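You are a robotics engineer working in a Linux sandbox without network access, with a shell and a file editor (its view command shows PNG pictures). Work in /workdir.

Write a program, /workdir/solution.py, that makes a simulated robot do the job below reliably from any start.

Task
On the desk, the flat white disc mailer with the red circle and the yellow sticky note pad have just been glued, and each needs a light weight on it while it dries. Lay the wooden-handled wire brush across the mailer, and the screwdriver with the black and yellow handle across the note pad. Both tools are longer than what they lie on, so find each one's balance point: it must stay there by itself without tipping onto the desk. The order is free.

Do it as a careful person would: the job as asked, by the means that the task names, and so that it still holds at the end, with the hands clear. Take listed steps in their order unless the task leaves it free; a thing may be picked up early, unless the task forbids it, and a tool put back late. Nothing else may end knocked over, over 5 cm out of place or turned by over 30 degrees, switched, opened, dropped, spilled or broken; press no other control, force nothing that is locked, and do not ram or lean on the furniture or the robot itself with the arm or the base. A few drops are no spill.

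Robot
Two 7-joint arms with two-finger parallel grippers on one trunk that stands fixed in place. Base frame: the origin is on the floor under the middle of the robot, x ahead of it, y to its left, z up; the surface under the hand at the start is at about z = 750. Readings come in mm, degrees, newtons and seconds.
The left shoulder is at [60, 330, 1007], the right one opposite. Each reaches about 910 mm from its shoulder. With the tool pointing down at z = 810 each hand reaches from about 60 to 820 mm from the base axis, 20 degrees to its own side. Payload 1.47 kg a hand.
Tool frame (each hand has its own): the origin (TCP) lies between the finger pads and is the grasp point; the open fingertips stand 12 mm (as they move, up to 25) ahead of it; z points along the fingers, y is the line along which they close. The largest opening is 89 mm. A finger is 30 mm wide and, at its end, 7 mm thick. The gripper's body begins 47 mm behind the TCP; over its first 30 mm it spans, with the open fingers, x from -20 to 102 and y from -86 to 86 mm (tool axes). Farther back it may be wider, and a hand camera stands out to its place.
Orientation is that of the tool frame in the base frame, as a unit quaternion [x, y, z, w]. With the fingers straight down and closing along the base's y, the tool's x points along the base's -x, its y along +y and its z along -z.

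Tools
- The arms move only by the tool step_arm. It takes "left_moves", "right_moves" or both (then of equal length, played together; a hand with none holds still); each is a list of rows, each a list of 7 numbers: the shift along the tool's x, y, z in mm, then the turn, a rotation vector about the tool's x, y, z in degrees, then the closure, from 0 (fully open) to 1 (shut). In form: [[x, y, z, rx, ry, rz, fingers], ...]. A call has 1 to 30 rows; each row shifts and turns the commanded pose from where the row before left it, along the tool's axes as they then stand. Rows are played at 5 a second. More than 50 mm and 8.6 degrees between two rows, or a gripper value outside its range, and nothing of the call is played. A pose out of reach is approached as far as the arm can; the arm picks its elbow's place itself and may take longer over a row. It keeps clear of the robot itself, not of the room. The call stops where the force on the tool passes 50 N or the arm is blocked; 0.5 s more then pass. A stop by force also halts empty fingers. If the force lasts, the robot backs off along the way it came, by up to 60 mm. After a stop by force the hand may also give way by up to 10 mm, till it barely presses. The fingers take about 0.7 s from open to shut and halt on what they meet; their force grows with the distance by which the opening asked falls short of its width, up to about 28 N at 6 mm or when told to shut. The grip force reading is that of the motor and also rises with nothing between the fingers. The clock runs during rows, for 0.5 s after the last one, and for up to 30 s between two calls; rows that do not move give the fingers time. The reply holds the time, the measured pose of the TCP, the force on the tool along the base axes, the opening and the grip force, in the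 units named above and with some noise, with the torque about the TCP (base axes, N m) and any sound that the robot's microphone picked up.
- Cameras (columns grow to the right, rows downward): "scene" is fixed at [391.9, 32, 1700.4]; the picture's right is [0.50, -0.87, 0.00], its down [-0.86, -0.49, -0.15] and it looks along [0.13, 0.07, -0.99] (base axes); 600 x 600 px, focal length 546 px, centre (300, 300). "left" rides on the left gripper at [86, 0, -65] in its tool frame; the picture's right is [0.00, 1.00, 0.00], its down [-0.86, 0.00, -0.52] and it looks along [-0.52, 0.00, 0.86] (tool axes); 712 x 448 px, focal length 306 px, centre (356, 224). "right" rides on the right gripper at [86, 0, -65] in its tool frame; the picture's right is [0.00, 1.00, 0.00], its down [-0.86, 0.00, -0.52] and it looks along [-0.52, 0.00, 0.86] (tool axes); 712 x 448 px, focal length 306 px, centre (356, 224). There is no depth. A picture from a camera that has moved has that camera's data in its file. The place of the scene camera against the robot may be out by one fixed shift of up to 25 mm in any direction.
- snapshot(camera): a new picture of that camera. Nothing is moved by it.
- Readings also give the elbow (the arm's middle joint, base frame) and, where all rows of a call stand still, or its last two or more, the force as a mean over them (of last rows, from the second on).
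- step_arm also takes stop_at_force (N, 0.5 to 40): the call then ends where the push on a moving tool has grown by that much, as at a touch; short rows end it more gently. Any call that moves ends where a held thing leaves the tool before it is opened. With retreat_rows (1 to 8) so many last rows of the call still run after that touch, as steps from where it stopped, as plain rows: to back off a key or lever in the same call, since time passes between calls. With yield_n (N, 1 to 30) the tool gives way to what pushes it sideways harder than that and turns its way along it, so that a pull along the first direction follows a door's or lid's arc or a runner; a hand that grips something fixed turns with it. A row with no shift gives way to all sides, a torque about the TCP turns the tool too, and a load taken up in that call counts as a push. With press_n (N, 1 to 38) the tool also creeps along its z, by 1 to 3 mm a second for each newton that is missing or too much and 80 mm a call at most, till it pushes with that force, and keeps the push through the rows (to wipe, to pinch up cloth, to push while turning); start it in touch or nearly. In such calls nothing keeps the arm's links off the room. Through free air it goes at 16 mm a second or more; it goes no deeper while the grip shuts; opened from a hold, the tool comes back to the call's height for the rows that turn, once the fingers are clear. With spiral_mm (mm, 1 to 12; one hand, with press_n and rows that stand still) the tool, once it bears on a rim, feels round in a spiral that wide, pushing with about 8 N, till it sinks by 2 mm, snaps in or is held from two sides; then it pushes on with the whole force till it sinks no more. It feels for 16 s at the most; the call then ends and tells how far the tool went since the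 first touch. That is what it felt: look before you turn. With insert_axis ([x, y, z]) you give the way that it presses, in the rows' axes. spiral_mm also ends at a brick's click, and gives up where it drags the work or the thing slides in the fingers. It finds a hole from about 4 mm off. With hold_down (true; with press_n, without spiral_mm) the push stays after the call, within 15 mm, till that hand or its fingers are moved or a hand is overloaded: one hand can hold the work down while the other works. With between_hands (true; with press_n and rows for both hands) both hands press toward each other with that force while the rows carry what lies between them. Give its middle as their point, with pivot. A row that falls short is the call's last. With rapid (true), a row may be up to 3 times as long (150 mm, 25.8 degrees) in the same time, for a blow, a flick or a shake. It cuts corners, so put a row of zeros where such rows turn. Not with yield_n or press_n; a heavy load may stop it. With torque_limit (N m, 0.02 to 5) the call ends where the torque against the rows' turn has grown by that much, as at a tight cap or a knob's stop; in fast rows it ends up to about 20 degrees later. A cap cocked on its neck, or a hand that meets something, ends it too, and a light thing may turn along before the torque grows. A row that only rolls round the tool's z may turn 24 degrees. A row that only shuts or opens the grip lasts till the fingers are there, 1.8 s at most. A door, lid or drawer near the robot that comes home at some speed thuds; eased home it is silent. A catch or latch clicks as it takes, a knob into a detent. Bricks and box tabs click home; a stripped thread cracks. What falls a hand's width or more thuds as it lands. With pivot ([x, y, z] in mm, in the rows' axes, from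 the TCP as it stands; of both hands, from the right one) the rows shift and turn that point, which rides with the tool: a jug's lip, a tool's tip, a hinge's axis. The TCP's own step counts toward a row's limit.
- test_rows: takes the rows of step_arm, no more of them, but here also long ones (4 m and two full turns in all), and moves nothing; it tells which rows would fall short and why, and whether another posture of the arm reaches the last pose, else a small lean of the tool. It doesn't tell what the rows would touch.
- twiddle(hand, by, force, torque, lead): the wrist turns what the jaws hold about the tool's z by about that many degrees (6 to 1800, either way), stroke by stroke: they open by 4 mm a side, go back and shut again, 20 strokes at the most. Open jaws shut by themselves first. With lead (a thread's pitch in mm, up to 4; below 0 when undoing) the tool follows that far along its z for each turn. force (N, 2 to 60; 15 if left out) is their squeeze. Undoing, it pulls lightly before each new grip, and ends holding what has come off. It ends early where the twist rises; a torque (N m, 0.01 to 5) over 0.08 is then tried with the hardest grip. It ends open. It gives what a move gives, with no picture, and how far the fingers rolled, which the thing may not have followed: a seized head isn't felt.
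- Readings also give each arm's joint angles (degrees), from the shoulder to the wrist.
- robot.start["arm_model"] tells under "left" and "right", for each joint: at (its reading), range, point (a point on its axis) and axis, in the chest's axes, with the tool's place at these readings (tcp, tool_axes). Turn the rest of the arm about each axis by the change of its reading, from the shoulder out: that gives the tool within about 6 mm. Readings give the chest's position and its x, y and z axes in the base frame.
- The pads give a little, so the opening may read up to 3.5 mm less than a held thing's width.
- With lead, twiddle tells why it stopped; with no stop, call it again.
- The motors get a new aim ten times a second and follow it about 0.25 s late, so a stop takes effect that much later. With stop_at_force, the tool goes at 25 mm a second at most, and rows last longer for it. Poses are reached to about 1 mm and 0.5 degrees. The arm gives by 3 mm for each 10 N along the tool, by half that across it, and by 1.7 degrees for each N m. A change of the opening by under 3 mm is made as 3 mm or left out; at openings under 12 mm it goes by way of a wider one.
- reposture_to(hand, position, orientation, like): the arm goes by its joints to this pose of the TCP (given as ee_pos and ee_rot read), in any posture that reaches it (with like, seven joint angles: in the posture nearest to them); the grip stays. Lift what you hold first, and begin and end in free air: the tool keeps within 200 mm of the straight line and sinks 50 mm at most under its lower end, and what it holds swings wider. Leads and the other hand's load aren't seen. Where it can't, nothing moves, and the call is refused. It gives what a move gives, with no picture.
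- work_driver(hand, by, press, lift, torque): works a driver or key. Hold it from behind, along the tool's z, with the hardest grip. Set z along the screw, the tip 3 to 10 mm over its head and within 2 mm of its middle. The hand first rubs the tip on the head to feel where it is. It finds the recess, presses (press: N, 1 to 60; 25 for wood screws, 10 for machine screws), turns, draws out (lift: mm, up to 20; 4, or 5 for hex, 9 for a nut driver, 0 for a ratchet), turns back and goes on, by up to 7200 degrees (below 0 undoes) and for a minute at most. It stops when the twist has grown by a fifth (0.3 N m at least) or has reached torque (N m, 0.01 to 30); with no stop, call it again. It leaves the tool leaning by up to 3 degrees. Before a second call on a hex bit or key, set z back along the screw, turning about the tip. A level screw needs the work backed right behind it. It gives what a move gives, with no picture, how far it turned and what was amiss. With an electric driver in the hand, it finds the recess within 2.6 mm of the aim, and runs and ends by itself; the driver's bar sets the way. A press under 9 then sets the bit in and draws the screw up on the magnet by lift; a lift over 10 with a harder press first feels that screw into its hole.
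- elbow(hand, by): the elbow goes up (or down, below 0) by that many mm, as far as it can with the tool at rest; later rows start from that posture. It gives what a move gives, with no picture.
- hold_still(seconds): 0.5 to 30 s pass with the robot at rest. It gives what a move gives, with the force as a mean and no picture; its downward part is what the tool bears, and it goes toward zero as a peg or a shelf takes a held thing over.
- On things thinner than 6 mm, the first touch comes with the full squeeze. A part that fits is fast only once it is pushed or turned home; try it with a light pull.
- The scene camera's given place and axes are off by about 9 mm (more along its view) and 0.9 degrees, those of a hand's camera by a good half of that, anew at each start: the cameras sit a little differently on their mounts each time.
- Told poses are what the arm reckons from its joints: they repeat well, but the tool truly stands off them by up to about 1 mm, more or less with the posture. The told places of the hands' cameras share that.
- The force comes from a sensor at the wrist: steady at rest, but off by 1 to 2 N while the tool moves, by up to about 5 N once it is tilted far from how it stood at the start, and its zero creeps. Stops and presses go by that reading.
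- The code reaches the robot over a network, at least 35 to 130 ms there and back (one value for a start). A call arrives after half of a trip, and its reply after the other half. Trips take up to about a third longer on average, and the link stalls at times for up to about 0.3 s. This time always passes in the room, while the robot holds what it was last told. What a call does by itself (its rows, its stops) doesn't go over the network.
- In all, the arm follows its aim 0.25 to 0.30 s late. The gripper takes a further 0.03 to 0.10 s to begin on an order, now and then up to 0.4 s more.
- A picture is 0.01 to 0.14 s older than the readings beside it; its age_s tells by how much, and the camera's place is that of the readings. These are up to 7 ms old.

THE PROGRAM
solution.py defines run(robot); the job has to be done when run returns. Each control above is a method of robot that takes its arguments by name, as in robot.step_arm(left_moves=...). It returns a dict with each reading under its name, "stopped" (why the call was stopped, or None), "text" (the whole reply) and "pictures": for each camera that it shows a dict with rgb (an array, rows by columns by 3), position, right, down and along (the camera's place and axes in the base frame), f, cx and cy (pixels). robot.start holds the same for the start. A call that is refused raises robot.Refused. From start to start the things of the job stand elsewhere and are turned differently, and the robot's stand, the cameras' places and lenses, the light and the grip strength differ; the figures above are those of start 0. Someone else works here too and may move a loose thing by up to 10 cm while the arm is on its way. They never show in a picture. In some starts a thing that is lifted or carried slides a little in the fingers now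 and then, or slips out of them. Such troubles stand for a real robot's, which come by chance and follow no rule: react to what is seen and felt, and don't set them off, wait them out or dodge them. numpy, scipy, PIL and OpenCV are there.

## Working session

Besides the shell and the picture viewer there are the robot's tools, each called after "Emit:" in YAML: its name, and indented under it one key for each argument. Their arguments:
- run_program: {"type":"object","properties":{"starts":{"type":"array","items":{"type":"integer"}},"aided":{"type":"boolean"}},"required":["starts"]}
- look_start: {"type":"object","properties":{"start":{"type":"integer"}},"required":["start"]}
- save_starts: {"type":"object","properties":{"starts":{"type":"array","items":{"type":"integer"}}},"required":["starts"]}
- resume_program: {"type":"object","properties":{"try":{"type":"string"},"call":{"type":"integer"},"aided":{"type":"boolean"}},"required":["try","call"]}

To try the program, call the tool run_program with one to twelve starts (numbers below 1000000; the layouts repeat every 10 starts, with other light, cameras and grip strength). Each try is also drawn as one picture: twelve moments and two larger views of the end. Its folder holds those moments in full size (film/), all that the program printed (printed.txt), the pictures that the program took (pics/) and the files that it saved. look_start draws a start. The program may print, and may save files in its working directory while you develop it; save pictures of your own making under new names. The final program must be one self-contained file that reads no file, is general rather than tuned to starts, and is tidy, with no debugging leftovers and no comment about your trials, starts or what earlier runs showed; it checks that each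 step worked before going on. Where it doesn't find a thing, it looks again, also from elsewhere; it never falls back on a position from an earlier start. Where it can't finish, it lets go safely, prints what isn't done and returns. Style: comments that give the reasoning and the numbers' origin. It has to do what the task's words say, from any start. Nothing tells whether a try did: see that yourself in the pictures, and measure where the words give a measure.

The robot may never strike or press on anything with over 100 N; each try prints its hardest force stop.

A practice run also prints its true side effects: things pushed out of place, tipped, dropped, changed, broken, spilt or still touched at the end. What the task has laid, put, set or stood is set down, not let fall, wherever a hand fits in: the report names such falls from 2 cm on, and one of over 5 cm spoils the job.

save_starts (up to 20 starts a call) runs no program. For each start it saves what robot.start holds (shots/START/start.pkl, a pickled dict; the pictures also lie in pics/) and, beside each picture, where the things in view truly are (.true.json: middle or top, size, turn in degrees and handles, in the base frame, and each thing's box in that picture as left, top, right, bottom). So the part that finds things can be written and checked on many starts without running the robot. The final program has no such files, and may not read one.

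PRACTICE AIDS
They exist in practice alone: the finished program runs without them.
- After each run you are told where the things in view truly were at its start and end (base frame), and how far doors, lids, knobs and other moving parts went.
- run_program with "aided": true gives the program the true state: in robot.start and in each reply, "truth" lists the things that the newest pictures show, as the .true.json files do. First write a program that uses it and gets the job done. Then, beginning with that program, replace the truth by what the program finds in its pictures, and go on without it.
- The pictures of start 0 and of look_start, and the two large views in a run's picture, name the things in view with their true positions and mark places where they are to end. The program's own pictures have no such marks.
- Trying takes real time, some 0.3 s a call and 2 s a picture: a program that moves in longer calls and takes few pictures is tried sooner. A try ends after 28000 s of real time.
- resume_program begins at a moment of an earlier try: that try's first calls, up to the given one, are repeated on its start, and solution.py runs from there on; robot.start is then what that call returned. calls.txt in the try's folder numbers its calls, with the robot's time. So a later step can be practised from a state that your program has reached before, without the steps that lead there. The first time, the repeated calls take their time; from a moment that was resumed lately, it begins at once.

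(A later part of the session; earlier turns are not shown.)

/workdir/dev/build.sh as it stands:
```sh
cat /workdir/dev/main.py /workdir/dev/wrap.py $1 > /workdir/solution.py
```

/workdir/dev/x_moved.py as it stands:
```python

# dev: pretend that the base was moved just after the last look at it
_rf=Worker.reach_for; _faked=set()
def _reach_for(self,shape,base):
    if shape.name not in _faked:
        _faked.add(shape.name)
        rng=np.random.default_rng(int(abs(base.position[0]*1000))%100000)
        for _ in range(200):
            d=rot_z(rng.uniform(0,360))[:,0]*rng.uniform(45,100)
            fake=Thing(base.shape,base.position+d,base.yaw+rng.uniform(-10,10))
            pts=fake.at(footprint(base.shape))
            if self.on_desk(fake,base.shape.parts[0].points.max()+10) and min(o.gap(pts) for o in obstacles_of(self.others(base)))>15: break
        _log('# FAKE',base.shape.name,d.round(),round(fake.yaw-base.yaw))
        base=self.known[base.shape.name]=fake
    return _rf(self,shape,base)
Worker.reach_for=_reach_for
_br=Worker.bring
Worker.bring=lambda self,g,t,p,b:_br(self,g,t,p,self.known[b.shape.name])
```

```bash
cd /workdir; sed -n 720,1116p dev/main.py
```

```text
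        self.gate = Pose(np.array([470.0, 100 * side, 1030]), -29 * side), (29, 0, 0, 108, 0, 72, 0)

    def read(self, name):
        return self.readings[f"{self.hand}_{name}"]

    def frame(self):
        return np.array(self.read("ee_pos"), float), Rotation.from_quat(self.read("ee_rot")).as_matrix()

    def pose(self):
        """The measured pose, its turn counted the way the last joint is wound."""
        position, rotation = self.frame()
        turn, bank, tilt = Rotation.from_matrix(rotation @ DOWN).as_euler("ZXY", degrees=True)
        wound = heading(self.hand, position) + SIDES[self.hand] * self.read("joint angles")[6]
        return Pose(position, wound + wrap(turn - wound), -tilt, bank)

    def holds(self):
        if self.readings.get("stopped"):  # fingers that have just lost a thing are still closing
            self.play(PAUSE)
        return self.opening == 0 and self.read("grip_width") > 2

    def play(self, steps, **limits):
        """Play rows of any number at the present opening; tell why they stopped, if they did."""
        rows = [[*map(float, step), 1 - self.opening / OPEN] for step in steps]
        for first in range(0, len(rows), 30):
            self.readings = self.robot.step_arm(**{f"{self.hand}_moves": rows[first:first + 30]}, **limits)
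            if self.readings["stopped"]:
                return self.readings["stopped"]
        return None

    def steps_to(self, goal, pace):
        """A straight way at `pace` mm a row."""
        start, rotation = self.pose(), self.frame()[1]
        way = goal.position - start.position
        goal = goal._replace(turn=heading(self.hand, goal.position) + twist(self.hand, goal))
        angles = np.subtract(goal[1:], start[1:])
        count = int(max(np.linalg.norm(way) / pace, np.linalg.norm(angles) / min(7, 2 + pace / 6))) + 1
        steps = []
        for share in np.arange(1, count + 1) / count:
            after = Pose(None, *(start[1:] + share * angles)).rotation()
            spin = Rotation.from_matrix(rotation.T @ after).as_rotvec(degrees=True)
            steps.append([*(way / count) @ rotation, *spin])
            rotation = after
        return steps + PAUSE

    def move(self, goal, pace=35):
        if self.parked:
            self.reposture(*self.gate)
            self.parked = False
        stopped = self.play(self.steps_to(goal, pace))
        if stopped or np.linalg.norm(self.pose().position - goal.position) > 6:
            raise Trouble(f"the {self.hand} hand did not arrive ({stopped or 'out of reach'})")

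    def lower(self, goal, pace, force=TOUCH):
        """Go down until a touch or the goal; tell how far above the goal that left the hand."""
        self.play(self.steps_to(goal, pace), stop_at_force=force)
        return self.pose().position[2] - goal.position[2]

    def grip(self, opening):
        self.opening = opening
        self.play(PAUSE)

    def reposture(self, pose, joints):
        orientation = Rotation.from_matrix(pose.rotation()).as_quat()
        try:
            self.readings = self.robot.reposture_to(hand=self.hand, position=pose.position.tolist(),
                                                    orientation=orientation.tolist(), like=list(joints))
        except self.robot.Refused:  # any posture will do, then
            self.play(self.steps_to(pose, 35))
        if self.readings["stopped"]:
            raise Trouble(f"the {self.hand} arm was stopped ({self.readings['stopped']})")

    def rise(self, height=CLEAR_HEIGHT):
        """Go straight up to that height, or as nearly straight as the reach allows. The fingers
        open with the next move."""
        pose = self.pose()
        if pose.position[2] < height - 5:
            self.play(self.steps_to(within_reach(self.hand, pose.at_height(height)), 25))
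        self.opening = OPEN

    def park(self):
        if not self.parked:
            self.rise()
            self.play(self.steps_to(self.gate[0], 35))
            self.reposture(*self.home)
            self.parked = True

    def prepare(self):
        """Park from the start pose, and set the camera right."""
        self.rise(self.home[0].position[2])
        self.reposture(*self.home)
        self.parked = True
        self.calibrate()

    def set_down(self, height):
        """Lower the held tool, which should bear with the TCP at that height, till it does, and
        let go. At 1.2 mm a row the stop's delay adds no more than about 5 N."""
        # A tool that has slid askew touches early. 10 N then turn it level between the fingers.
        for force in (TOUCH, 10):
            if self.holds() and self.pose().position[2] > height + 4:
                self.lower(self.pose().at_height(height - 4), pace=1.2, force=force)
        # Wider than 4 mm a side, the fingers would meet the pad's curl.
        self.grip(min(OPEN, self.read("grip_width") + 8))
        self.play(self.steps_to(self.pose().shifted(HOVER * UP), 8))

    def get_free(self):
        """After trouble: set down whatever is still held, where it is."""
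        if self.holds():
            self.set_down(DESK + GRIP_HEIGHT)

    def look(self):
        picture = self.robot.snapshot(camera=self.hand)["pictures"][self.hand]
        position, rotation = self.frame()
        view = View(picture, rotation @ self.mount_error, self.cast)
        view.hide(finger_parts(position, rotation, self.read("grip_width")))
        return view

    def calibrate(self):
        """The camera sits some 5 mm off its told place. Find the shift that puts the fingers'
        outlines where the picture shows them, and take its colour cast from their tint."""
        view, (position, rotation) = self.look(), self.frame()
        # Rows: two across the line of sight to the fingertips, and one along it.
        axes = Rotation.from_euler("y", 45, degrees=True).as_matrix()
        best = 0.4  # fingers against a plain ground fit with 0.5 or more
        for guess in product((-8, 0, 8), (-8, 0, 8), [0]):
            error = guess @ axes
            for reach, span in ((4, 3), (1.5, 1.5), (0.5, 1.2)):
                fingers = finger_parts(position - rotation @ error, rotation, self.read("grip_width"))
                points, normals, _ = outline(view, fingers, 1.5)
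                steps = grid(reach, reach, 3 * reach) @ axes
                pixels = view.project(points - (steps @ rotation.T)[:, None])
                fits = np.tanh(5 * view.contrast(pixels, span * normals)).mean(1)
                error = error + steps[fits.argmax()]
            if fits.max() > best:
                best, self.mount_error = fits.max(), error
                plates = view.mask(part for part in fingers if part.colour) > 0
                self.cast = np.median(view.tint[plates], 0) - FINGER_TINT


# ---------------------------------------------------------------------------------------------
# The job

LOOK_LEAN = 20  # turns the slanted hand camera to look nearly straight down
GOES = 18       # in all: a slippery tool may be lost several times in a row


class Worker:
    def __init__(self, robot):
        self.robot = robot
        self.arms = {hand: Arm(robot, hand) for hand in SIDES}
        self.known = {}                 # by name, where each thing was last seen
        self.scene_error = np.zeros(3)  # how far the scene camera is off its told place
        self.curl_lead = 0.0            # by how much the pad's known curl has fitted best so far

    def others(self, *things):
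        names = [thing.shape.name for thing in things]
        return [thing for name, thing in self.known.items() if name not in names]

    def use(self, hand):
        """That arm, with the other one out of its way."""
        for arm in self.arms.values():
            if arm.hand != hand:
                arm.park()
        return self.arms[hand]

    def plausible(self, thing):
        """Rule out patches of floor, and the mailer's corners, which pass for an overexposed pad:
        the real one's middle can't come closer to the mailer's than 113 mm."""
        mailer = self.known.get(MAILER.name)
        if thing.shape is PAD and mailer and np.linalg.norm(thing.position - mailer.position) < 90:
            return False
        return on_desk(thing, self.others(thing), -10)

    def spot(self, view, shape, hint=None):
        """Find the thing in the view and note where it is."""
        thing = find(view, shape, hint, self.plausible)
        if thing is None:
            return None
        if shape is PAD:
            thing = replace(turned_like(thing, self.known.get(PAD.name, thing)), score=thing.score)
        if shape in BASES:
            # A tool lies on its base or on the desk: slide it along the line of sight to that height.
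            base = self.known.get(BASES[shape].name)
            floor = DESK + (base.shape.top if base and is_over(thing, base) else 0)
            sight = thing.position - view.position
            place = thing.position + sight * (floor - thing.position[2]) / sight[2]
            thing = refine(view, replace(thing, position=place))
        self.known[shape.name] = thing
        return thing

    def scene(self):
        for arm in self.arms.values():
            arm.park()
        return View(self.robot.snapshot(camera="scene")["pictures"]["scene"], self.scene_error)

    def survey(self):
        """Look over the desk; tell which tools are seen on their bases. Each thing that is found
        is blanked out, so that it neither spoils the fit of its base nor passes for another."""
        view, seen = self.scene(), {}
        for shape in (SCREWDRIVER, BRUSH, MAILER, PAD):
            seen[shape] = self.spot(view, shape)
            if seen[shape]:
                view.hide(part for part in seen[shape].parts() if part.colour)
        return [tool for tool, base in BASES.items()
                if seen[tool] and seen[base] and is_over(seen[tool], seen[base])]

    def look_down(self, place, hand=None, turn=None):
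        arm = self.use(hand or ("left" if place[1] > 0 else "right"))
        turn = heading(arm.hand, place) if turn is None else turn
        arm.rise()
        arm.move(within_reach(arm.hand, Pose(place, turn, LOOK_LEAN).at_height(CLEAR_HEIGHT)))
        return arm.look()

    def inspect(self, shape, hand=None, turn=None):
        """Find the thing with a hand camera: where it was last seen, else all over the desk."""
        hint = self.known.get(shape.name)
        thing = hint and self.spot(self.look_down(hint.at(shape.middle), hand, turn), shape, hint)
        for y, x in product((-380, -130, 100), (400, 640)):
            if not thing:
                hint = self.spot(self.look_down(np.array([x, y, DESK])), shape)
                thing = hint and self.spot(self.look_down(hint.at(shape.middle)), shape, hint)
        if not thing:
            self.known.pop(shape.name, None)
            raise Trouble(f"the {shape.name} is nowhere to be seen")
        return thing

    def take_bearings(self):
        """Set the cameras right: the hands' by their fingers, the scene's by the mixer."""
        for arm in self.arms.values():
            arm.prepare()
        rough = self.spot(self.scene(), MIXER)
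        exact = self.inspect(MIXER, turn=0)
        if rough and np.linalg.norm(exact.position - rough.position) < 70:
            self.scene_error = exact.position - rough.position

    def find_curl(self, arm, pad):
        """Which of the pad's sides is curled shows only from close by and at a slant. Look from
        one side after another till one answer fits clearly best."""
        options, totals = [], np.array([self.curl_lead, 0, 0, 0])
        obstacles = obstacles_of(self.others(pad))
        for aside in (0, 70, -70):
            turn = heading(arm.hand, pad.position) + aside
            pose = Pose(pad.position + rot_z(turn) @ (35, 0, 85), turn)
            while crowding(pose, OPEN, obstacles):
                pose = pose.shifted(20 * UP)
            arm.move(within_reach(arm.hand, pose))
            view = arm.look()
            view.hide(self.known[SCREWDRIVER.name].parts())
            pad = self.spot(view, PAD, pad) or pad  # with the curl on a wrong side, it may not fit
            fits = [refine(view, twin) for twin in twins(pad)]
            if max(fit.score for fit in fits) > FOUND:
                options, totals = fits, totals + [fit.score for fit in fits]
                if np.diff(np.sort(totals))[-1] > 0.06:
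                    break
        if not options:
            raise Trouble("the note pad does not show from close by")
        self.curl_lead = min(np.diff(np.sort(totals))[-1], 0.05)  # a clear look can still overrule it
        self.known[PAD.name] = options[totals.argmax()]
        return self.known[PAD.name]

    def reach_for(self, shape, base):
        """Hover over the tool till two looks agree on its place. Tell how to grip it, where it is
        and where to lay it."""
        tool, agreed = self.known[shape.name], False
        for _ in range(6):
            grasp, place = choose(tool, base, self.others(tool, base))
            arm, hover = self.use(grasp.hand), grasp.pose(tool).shifted(HOVER * UP)
            if np.linalg.norm((arm.pose().position - hover.position)[:2]) > 150:
                arm.rise()
                arm.move(within_reach(arm.hand, hover.at_height(CLEAR_HEIGHT)))
            arm.opening = grasp.width + SLACK
            arm.move(hover, pace=25)
            if agreed:
                return grasp, tool, place
            seen = self.spot(arm.look(), shape, tool) or self.inspect(shape, arm.hand, hover.turn)
            tool, agreed = seen, same_place(seen, tool) and seen.shape.grips == tool.shape.grips
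        raise Trouble(f"the {shape.name} is seen in another place at every look")

    def take_hold(self, grasp, tool):
        """Come down round the tool and grip it; tell the grasp as it came out."""
        arm = self.arms[grasp.hand]
        short = arm.lower(grasp.pose(tool), pace=5)
        if short > 8:  # higher, the pads would miss the screwdriver's widest part
            raise Trouble(f"the fingers met something on the way down to the {tool.shape.name}")
        if arm.readings["stopped"]:  # a finger stands on a base, and reaches 2 mm farther as it shuts
            grasp = grasp._replace(height=grasp.height + short + 3)
            arm.move(grasp.pose(tool))
        arm.grip(0)
        if abs(arm.read("grip_width") - grasp.width) > 5:
            raise Trouble(f"the fingers did not close on the {tool.shape.name} as planned")
        return grasp

    def carry(self, grasp, tool, goal, watch):
        """Take the held tool to above the goal, and return the view from there. A tool that has
        slid down would shove light things along unfelt, so near them it is looked at after each
        step, and raised by as much as it sags."""
        arm, rim, obstacles = self.arms[grasp.hand], footprint(tool.shape), obstacles_of(self.others(tool))
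        legs, height = route(tool, goal, grasp.x, self.others(tool))

        def in_the_open(stop):
            return all(obstacle.top > height or obstacle.gap(stop.at(rim)) > BERTH for obstacle in obstacles)

        stops = [stop for leg in legs for stop, after in zip(leg, leg[1:] + [None])
                 if after is None or not in_the_open(after)]
        for stop in [tool] + stops:
            lifted = replace(stop, position=np.array([*stop.position[:2], height + watch.sag]))
            arm.move(grasp.pose(lifted), pace=7 if stop is tool else 14)
            self.known[tool.shape.name] = stop
            view = arm.look()
            watch.update(view)
            # Past a drop of 14 the pads hold only its top edge. A lesser slide calls for a new grip
            # only in the open: put down half on a base, the brush would topple.
            if (abs(arm.read("grip_width") - grasp.width) > 5 or watch.drop > 14
                    or watch.sag > (6 if in_the_open(stop) else 30)):
                raise Trouble(f"the {tool.shape.name} slid in the fingers")
            if height + watch.sag > lifted.position[2] + 2:
                arm.move(grasp.pose(lifted).at_height(height + watch.sag + grasp.height), pace=7)
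        view.hide(lifted.parts())
        return view

    def bring(self, grasp, tool, place, base):
        """Carry the tool to its place, following the base if that was moved, and set it down."""
        arm = self.arms[grasp.hand]
        watch = SlideWatch(arm.look(), tool, grasp.x)
        for _ in range(4):
            view = self.carry(grasp, tool, place, watch)
            # The tool hides much of the base, so what counts is a far better fit elsewhere.
            least = 0.1 + 1.5 * refine(view, base).score
            moved = is_over(place, base) and find(view, base.shape, base, self.plausible, least)
            if not moved:
                break
            tool = place
            base = self.known[base.shape.name] = moved
            _, place = choose(tool, base, self.others(tool, base), grasp)
        arm.set_down(place.position[2] + grasp.height)

    def verify(self, shape, hand=None, turn=None):
        """Look whether the tool lies on its base by itself."""
        tool, base = self.known[shape.name], self.known[BASES[shape].name]
        view = self.look_down(tool.at(shape.middle), hand, turn)
        tool = self.spot(view, shape, tool)
        if tool:
            view.hide(tool.parts())
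        base = self.spot(view, base.shape, base)
        if not (tool and base and lies_well(tool, base)):
            raise Trouble(f"the {shape.name} is not seen to lie well")

    def lay(self, shape):
        """One go at laying one tool."""
        tool, base = (self.known.get(each.name) or self.inspect(each) for each in (shape, BASES[shape]))
        grasp, _ = choose(tool, base, self.others(tool, base))
        base = self.inspect(base.shape, grasp.hand)
        if base.shape is PAD:
            base = self.find_curl(self.use(grasp.hand), base)
        if not lies_well(self.inspect(shape, grasp.hand, grasp.pose(tool).turn), base):
            grasp, tool, place = self.reach_for(shape, base)
            self.bring(self.take_hold(grasp, tool), tool, place, base)
        self.verify(shape, grasp.hand, grasp.pose(self.known[shape.name]).turn)

    def attempt(self, step, *arguments):
        """Tell whether the step worked; if not, say why and get the hands free."""
        try:
            step(*arguments)
            return True
        except Trouble as trouble:
            print(f"Setback: {trouble}.")
            for arm in self.arms.values():
                arm.get_free()
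            return False

    def review(self, undone):
        """Survey the desk. A laid tool that doesn't show on its base gets a closer look, and
        counts as undone again if that fails too."""
        shown = self.survey()
        undone += [tool for tool in BASES if tool not in undone + shown and not self.attempt(self.verify, tool)]

    def work(self):
        """Lay the tools; tell which are left undone. They take turns after three goes, as one may
        be in the other's way."""
        undone = list(BASES)
        self.attempt(self.take_bearings)
        self.attempt(self.review, undone)
        for go in range(GOES):
            tool = undone[go // 3 % len(undone)]
            if self.attempt(self.lay, tool):
                undone.remove(tool)
            self.attempt(self.review, undone)
            if not undone:
                break
        for arm in self.arms.values():
            self.attempt(arm.park)
        return undone


def run(robot):
    undone = Worker(robot).work()
    for tool, base in BASES.items():
        print(f"{'Not done' if tool in undone else 'Done'}: the {tool.name} across the {base.name}.")
```

```bash
cd /workdir; cp dev/main.py dev/main_v4.py; sh dev/build.sh; python3 -c "import solution" ; rm -f log.txt; cat dev/x_probe.py | head -60; cat dev/carry.py; cat dev/weak.py; cat dev/show.py
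```

```text
def run(robot):
    r=_Proxy(robot)
    def tr(tag):
        x=_T.get('flat screwdriver'); p=_T.get('sticky note pad')
        print(tag, x and (x['centre'],x['yaw'],x['tilt'],x['foot_top_z'],x['handles']), p and (p['centre'],p['yaw'],p['tilt']))
    a=Arm(r,'right'); a.opening=0
    try:
        a.look(); tr('held')
        a.lower(a.pose().at_height(781), pace=1.2); a.look(); tr('down')
        a.grip(a.read('grip_width')+8); a.look(); tr('open')
        for k in range(5):
            a.move(a.pose().shifted(10*UP),8); a.look(); tr('up%d'%k)
        a.rise(); a.look(); tr('high')
        a.move(Pose(np.array([500,-215,830.]),0,0)); a.look(); tr('side')
    finally: _pk.dump(_SHOTS,open('shots.pkl','wb'))
"""Compact trace of the carries: measured sag against the true in-hand pose."""
import sys,glob,re,numpy as np
for d in sorted(glob.glob(f'/workdir/runs/{sys.argv[1]}')):
    o=''; 
    for l in open(d+'/log.txt'):
        w=l.split()
        if l.startswith('# TRUTH'):
            v=[np.array(x.replace(',',' ').split(),float) for x in re.findall(r'\[(.*?)\]',l)]; tilt=re.search(r'tilt (\d+)',l)[1]
            if w[2] in('flat','wire'):
                k=np.array((v[1][2],int(tilt)))
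                if np.abs(k-globals().get('pk',0)).max()>2: o+=f' <z{v[1][2]-750:.0f} t{tilt}>'; pk=k
            else: o+=f' <{w[3]} MOVED {np.linalg.norm(v[1]-v[0]):.0f}>'
        elif l.startswith('# update'): o+='.' if abs(float(w[2]))<1.5 else f' {float(w[2]):.0f}/{w[3]}'
        elif l.startswith('# has_moved True'): o+=' BASEMOVED'
        elif l.startswith('# choose'): ch=re.search(r'\(.*?\)',l)[0]
        elif l.startswith('    '):
            wd=re.search(r' w (\S+)',l)[1]; z=float(l.split(']')[0].split()[-1])-750
            if w[2]=='take_hold/grip': o+=f'\n  {w[0]} {ch} w{wd}'
            if 'stopped' in l: o+=f' [{w[2].split("/")[0]} {"LEFT" if "left the tool" in l else "touch"} z{z:.0f} w{wd}]'
    print(d.split('/')[-1],o)
"""Weak or wrong finds and mover events in aided runs."""
import sys,glob,re,numpy as np
for d in sorted(glob.glob(f'/workdir/runs/{sys.argv[1]}')):
    L=open(d+'/log.txt').read().split('\n'); out=[]; snap=last=''
    for l in L:
        if l.startswith('  snap'): snap=l.split()[1]+':'+l.split()[3].split('/look')[0]
        elif l.startswith('    '): last=l.split()[2]
        elif l.startswith('# find') and 'bring' not in snap:
            m=re.search(r's=([\d.]+)(?: ERR \[(.*?)\] (\S+))?',l); nm=l.split()[2]
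            if 'None' in l: out.append(f'{snap} {nm} None'); continue
            e=np.linalg.norm(np.array((m[2] or '0').split(),float)); a=abs(float(m[3] or 0)); a=a if nm!='note' or 'curl' in l else abs((a+45)%90-45)
            if float(m[1])<0.29 or e>(24 if 'scene' in snap else 5) or a>3.5: out.append(f'{snap} {nm} s={m[1]} e={e:.0f} a={a:.0f}')
        elif l.startswith('# TRUTH') and not last.startswith(('bring','take_hold/grip','get_free')):
            v=[np.array(x.replace(',',' ').split(),float) for x in re.findall(r'\[(.*?)\]',l)]
            if np.linalg.norm(v[1]-v[0])>4: out.append(f'MOVED {l.split()[3]} {(v[1]-v[0]).round()} after {last}')
        elif l.startswith('# lies_well') and 'verify' in snap: out.append(' '.join(l.split()[2:-2]))
    print(d.split('/')[-1],'curl',sum('snap' in l and 'find_curl' in l for l in L),'|','; '.join(out)[:500])
import sys; sys.path.insert(0,'/workdir/dev')
from data import *; from sheet import *
pat=sys.argv[1]; ids=[int(a) for a in sys.argv[2].split(',')]
S=list(runs(pat)); ims=[]
for i in ids:
    im=np.ascontiguousarray(S[i]['pic']['rgb']).copy(); cv2.putText(im,f"{i} {S[i]['tag']}",(5,18),0,0.55,(0,255,255),1); ims.append(im)
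sheet(ims,'/tmp/s.png',int(sys.argv[3]) if len(sys.argv)>3 else 3,int(sys.argv[4]) if len(sys.argv)>4 else 560)
```

Emit:
run_program:
  starts: [9]
  aided: true

```text
start 9: the program ran to its end; ended at 179 s after 108 calls; force stops 0; side effects: none; picture: runs/021_start9/film.png
truly, at the start (base frame, mm): flat screwdriver middle [420.0, 30.0, 765.0], turned 90.0 degrees; sticky note pad middle [437.0, -184.0, 753.0], turned -26.0 degrees; wire brush middle [729.0, 125.0, 770.0], turned -179.0 degrees; disc mailer middle [643.0, -13.0, 756.0], turned 149.0 degrees; audio mixer guest level knob middle [533.0, -218.0, 788.0], turned to 0.0 degrees (shut 0.0, open 270.0); audio mixer mic level knob middle [533.0, -180.0, 788.0], turned to 0.0 degrees (shut 0.0, open 270.0); audio mixer deck level knob middle [533.0, -256.0, 788.0], turned to 0.0 degrees (shut 0.0, open 270.0); audio mixer guest pan knob middle [558.0, -218.0, 791.0], turned to 135.0 degrees (shut 0.0, open 270.0); audio mixer computer level knob middle [533.0, -294.0, 788.0], turned to 135.0 degrees (shut 0.0, open 270.0); audio mixer mic pan knob middle [558.0, -180.0, 791.0], turned to 135.0 degrees (shut 0.0, open 270.0); audio mixer deck pan knob middle [558.0, -256.0, 791.0], turned to 135.0 degrees (shut 0.0, open 270.0); audio mixer computer pan knob middle [558.0, -294.0, 791.0], turned to 135.0 degrees (shut 0.0, open 270.0); audio mixer guest bass knob middle [583.0, -218.0, 794.0], turned to 135.0 degrees (shut 0.0, open 270.0); remote control power key middle [664.0, 373.0, 976.0], slid to -0.0 (shut 0.0, open 3.0); audio mixer mic bass knob middle [583.0, -180.0, 794.0], turned to 135.0 degrees (shut 0.0, open 270.0); audio mixer deck bass knob middle [583.0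, -256.0, 794.0], turned to 135.0 degrees (shut 0.0, open 270.0)
truly, at the end (base frame, mm): flat screwdriver middle [453.0, -186.0, 771.0], turned -67.0 degrees; sticky note pad middle [437.0, -184.0, 753.0], turned -26.0 degrees; wire brush middle [679.0, -12.0, 782.0], turned -179.0 degrees; disc mailer middle [643.0, -13.0, 756.0], turned 149.0 degrees; audio mixer main fader middle [559.0, -372.0, 792.0], slid to 30.0 (shut 0.0, open 60.0); audio mixer computer level knob middle [533.0, -294.0, 788.0], turned to 135.0 degrees (shut 0.0, open 270.0); audio mixer computer pan knob middle [558.0, -294.0, 791.0], turned to 135.0 degrees (shut 0.0, open 270.0); audio mixer deck level knob middle [533.0, -256.0, 788.0], turned to 0.0 degrees (shut 0.0, open 270.0); audio mixer computer bass knob middle [583.0, -294.0, 794.0], turned to 135.0 degrees (shut 0.0, open 270.0); audio mixer deck pan knob middle [558.0, -256.0, 791.0], turned to 135.0 degrees (shut 0.0, open 270.0)
truly, parts that move: audio mixer guest level knob turns from 0 (shut) to 270 (open) degrees: 0 at the start, 0 to 0 on the way, 0 at the end; audio mixer mic level knob turns from 0 (shut) to 270 (open) degrees: 0 at the start, 0 to 0 on the way, 0 at the end; audio mixer deck level knob turns from 0 (shut) to 270 (open) degrees: 0 at the start, 0 to 0 on the way, 0 at the end; audio mixer guest pan knob turns from 0 (shut) to 270 (open) degrees: 135 at the start, 135 to 135 on the way, 135 at the end; audio mixer computer level knob turns from 0 (shut) to 270 (open) degrees: 135 at the start, 135 to 135 on the way, 135 at the end; audio mixer mic pan knob turns from 0 (shut) to 270 (open) degrees: 135 at the start, 135 to 135 on the way, 135 at the end; audio mixer deck pan knob turns from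 0 (shut) to 270 (open) degrees: 135 at the start, 135 to 135 on the way, 135 at the end; audio mixer computer pan knob turns from 0 (shut) to 270 (open) degrees: 135 at the start, 135 to 135 on the way, 135 at the end
Done: the screwdriver across the note pad.
Done: the wire brush across the disc mailer.
```

```bash
cd /workdir; python3 dev/weak.py '021*'; python3 dev/carry.py '021*'; grep calibrate runs/021_start9/log.txt; ls runs | tail -12; sh dev/build.sh dev/x_moved.py
```

```text
021_start9 curl 1 | True [ 5.3 13.4 6.; True [ 1.7 0.8 12.
021_start9 
  60.7 ('right', -42, 33, 0, 0, 29) w33.2 <z38 t0>............... <z21 t1> [bring touch z35 w33.2]
  140.8 ('left', 35, 30, 180, 0, 29) w29.7 <z42 t1> 2/2 <z45 t1> 2/1...... <z32 t1> [bring touch z41 w29.7]
  snap 0 left take_bearings/prepare/calibrate/look
# calibrate measure_mount left [-3.1  2.   4.9] cast [0.069 0.04 ] (0.5s)
  snap 1 right take_bearings/prepare/calibrate/look
# calibrate measure_mount right [-1.1  1.4 -5.3] cast [0.006 0.006] (0.4s)
012_start106
012_start107
012_start108
012_start109
013_start102
014_start1
014_start3
014_start5
014_start7
014_start8
014_start9
021_start9
```

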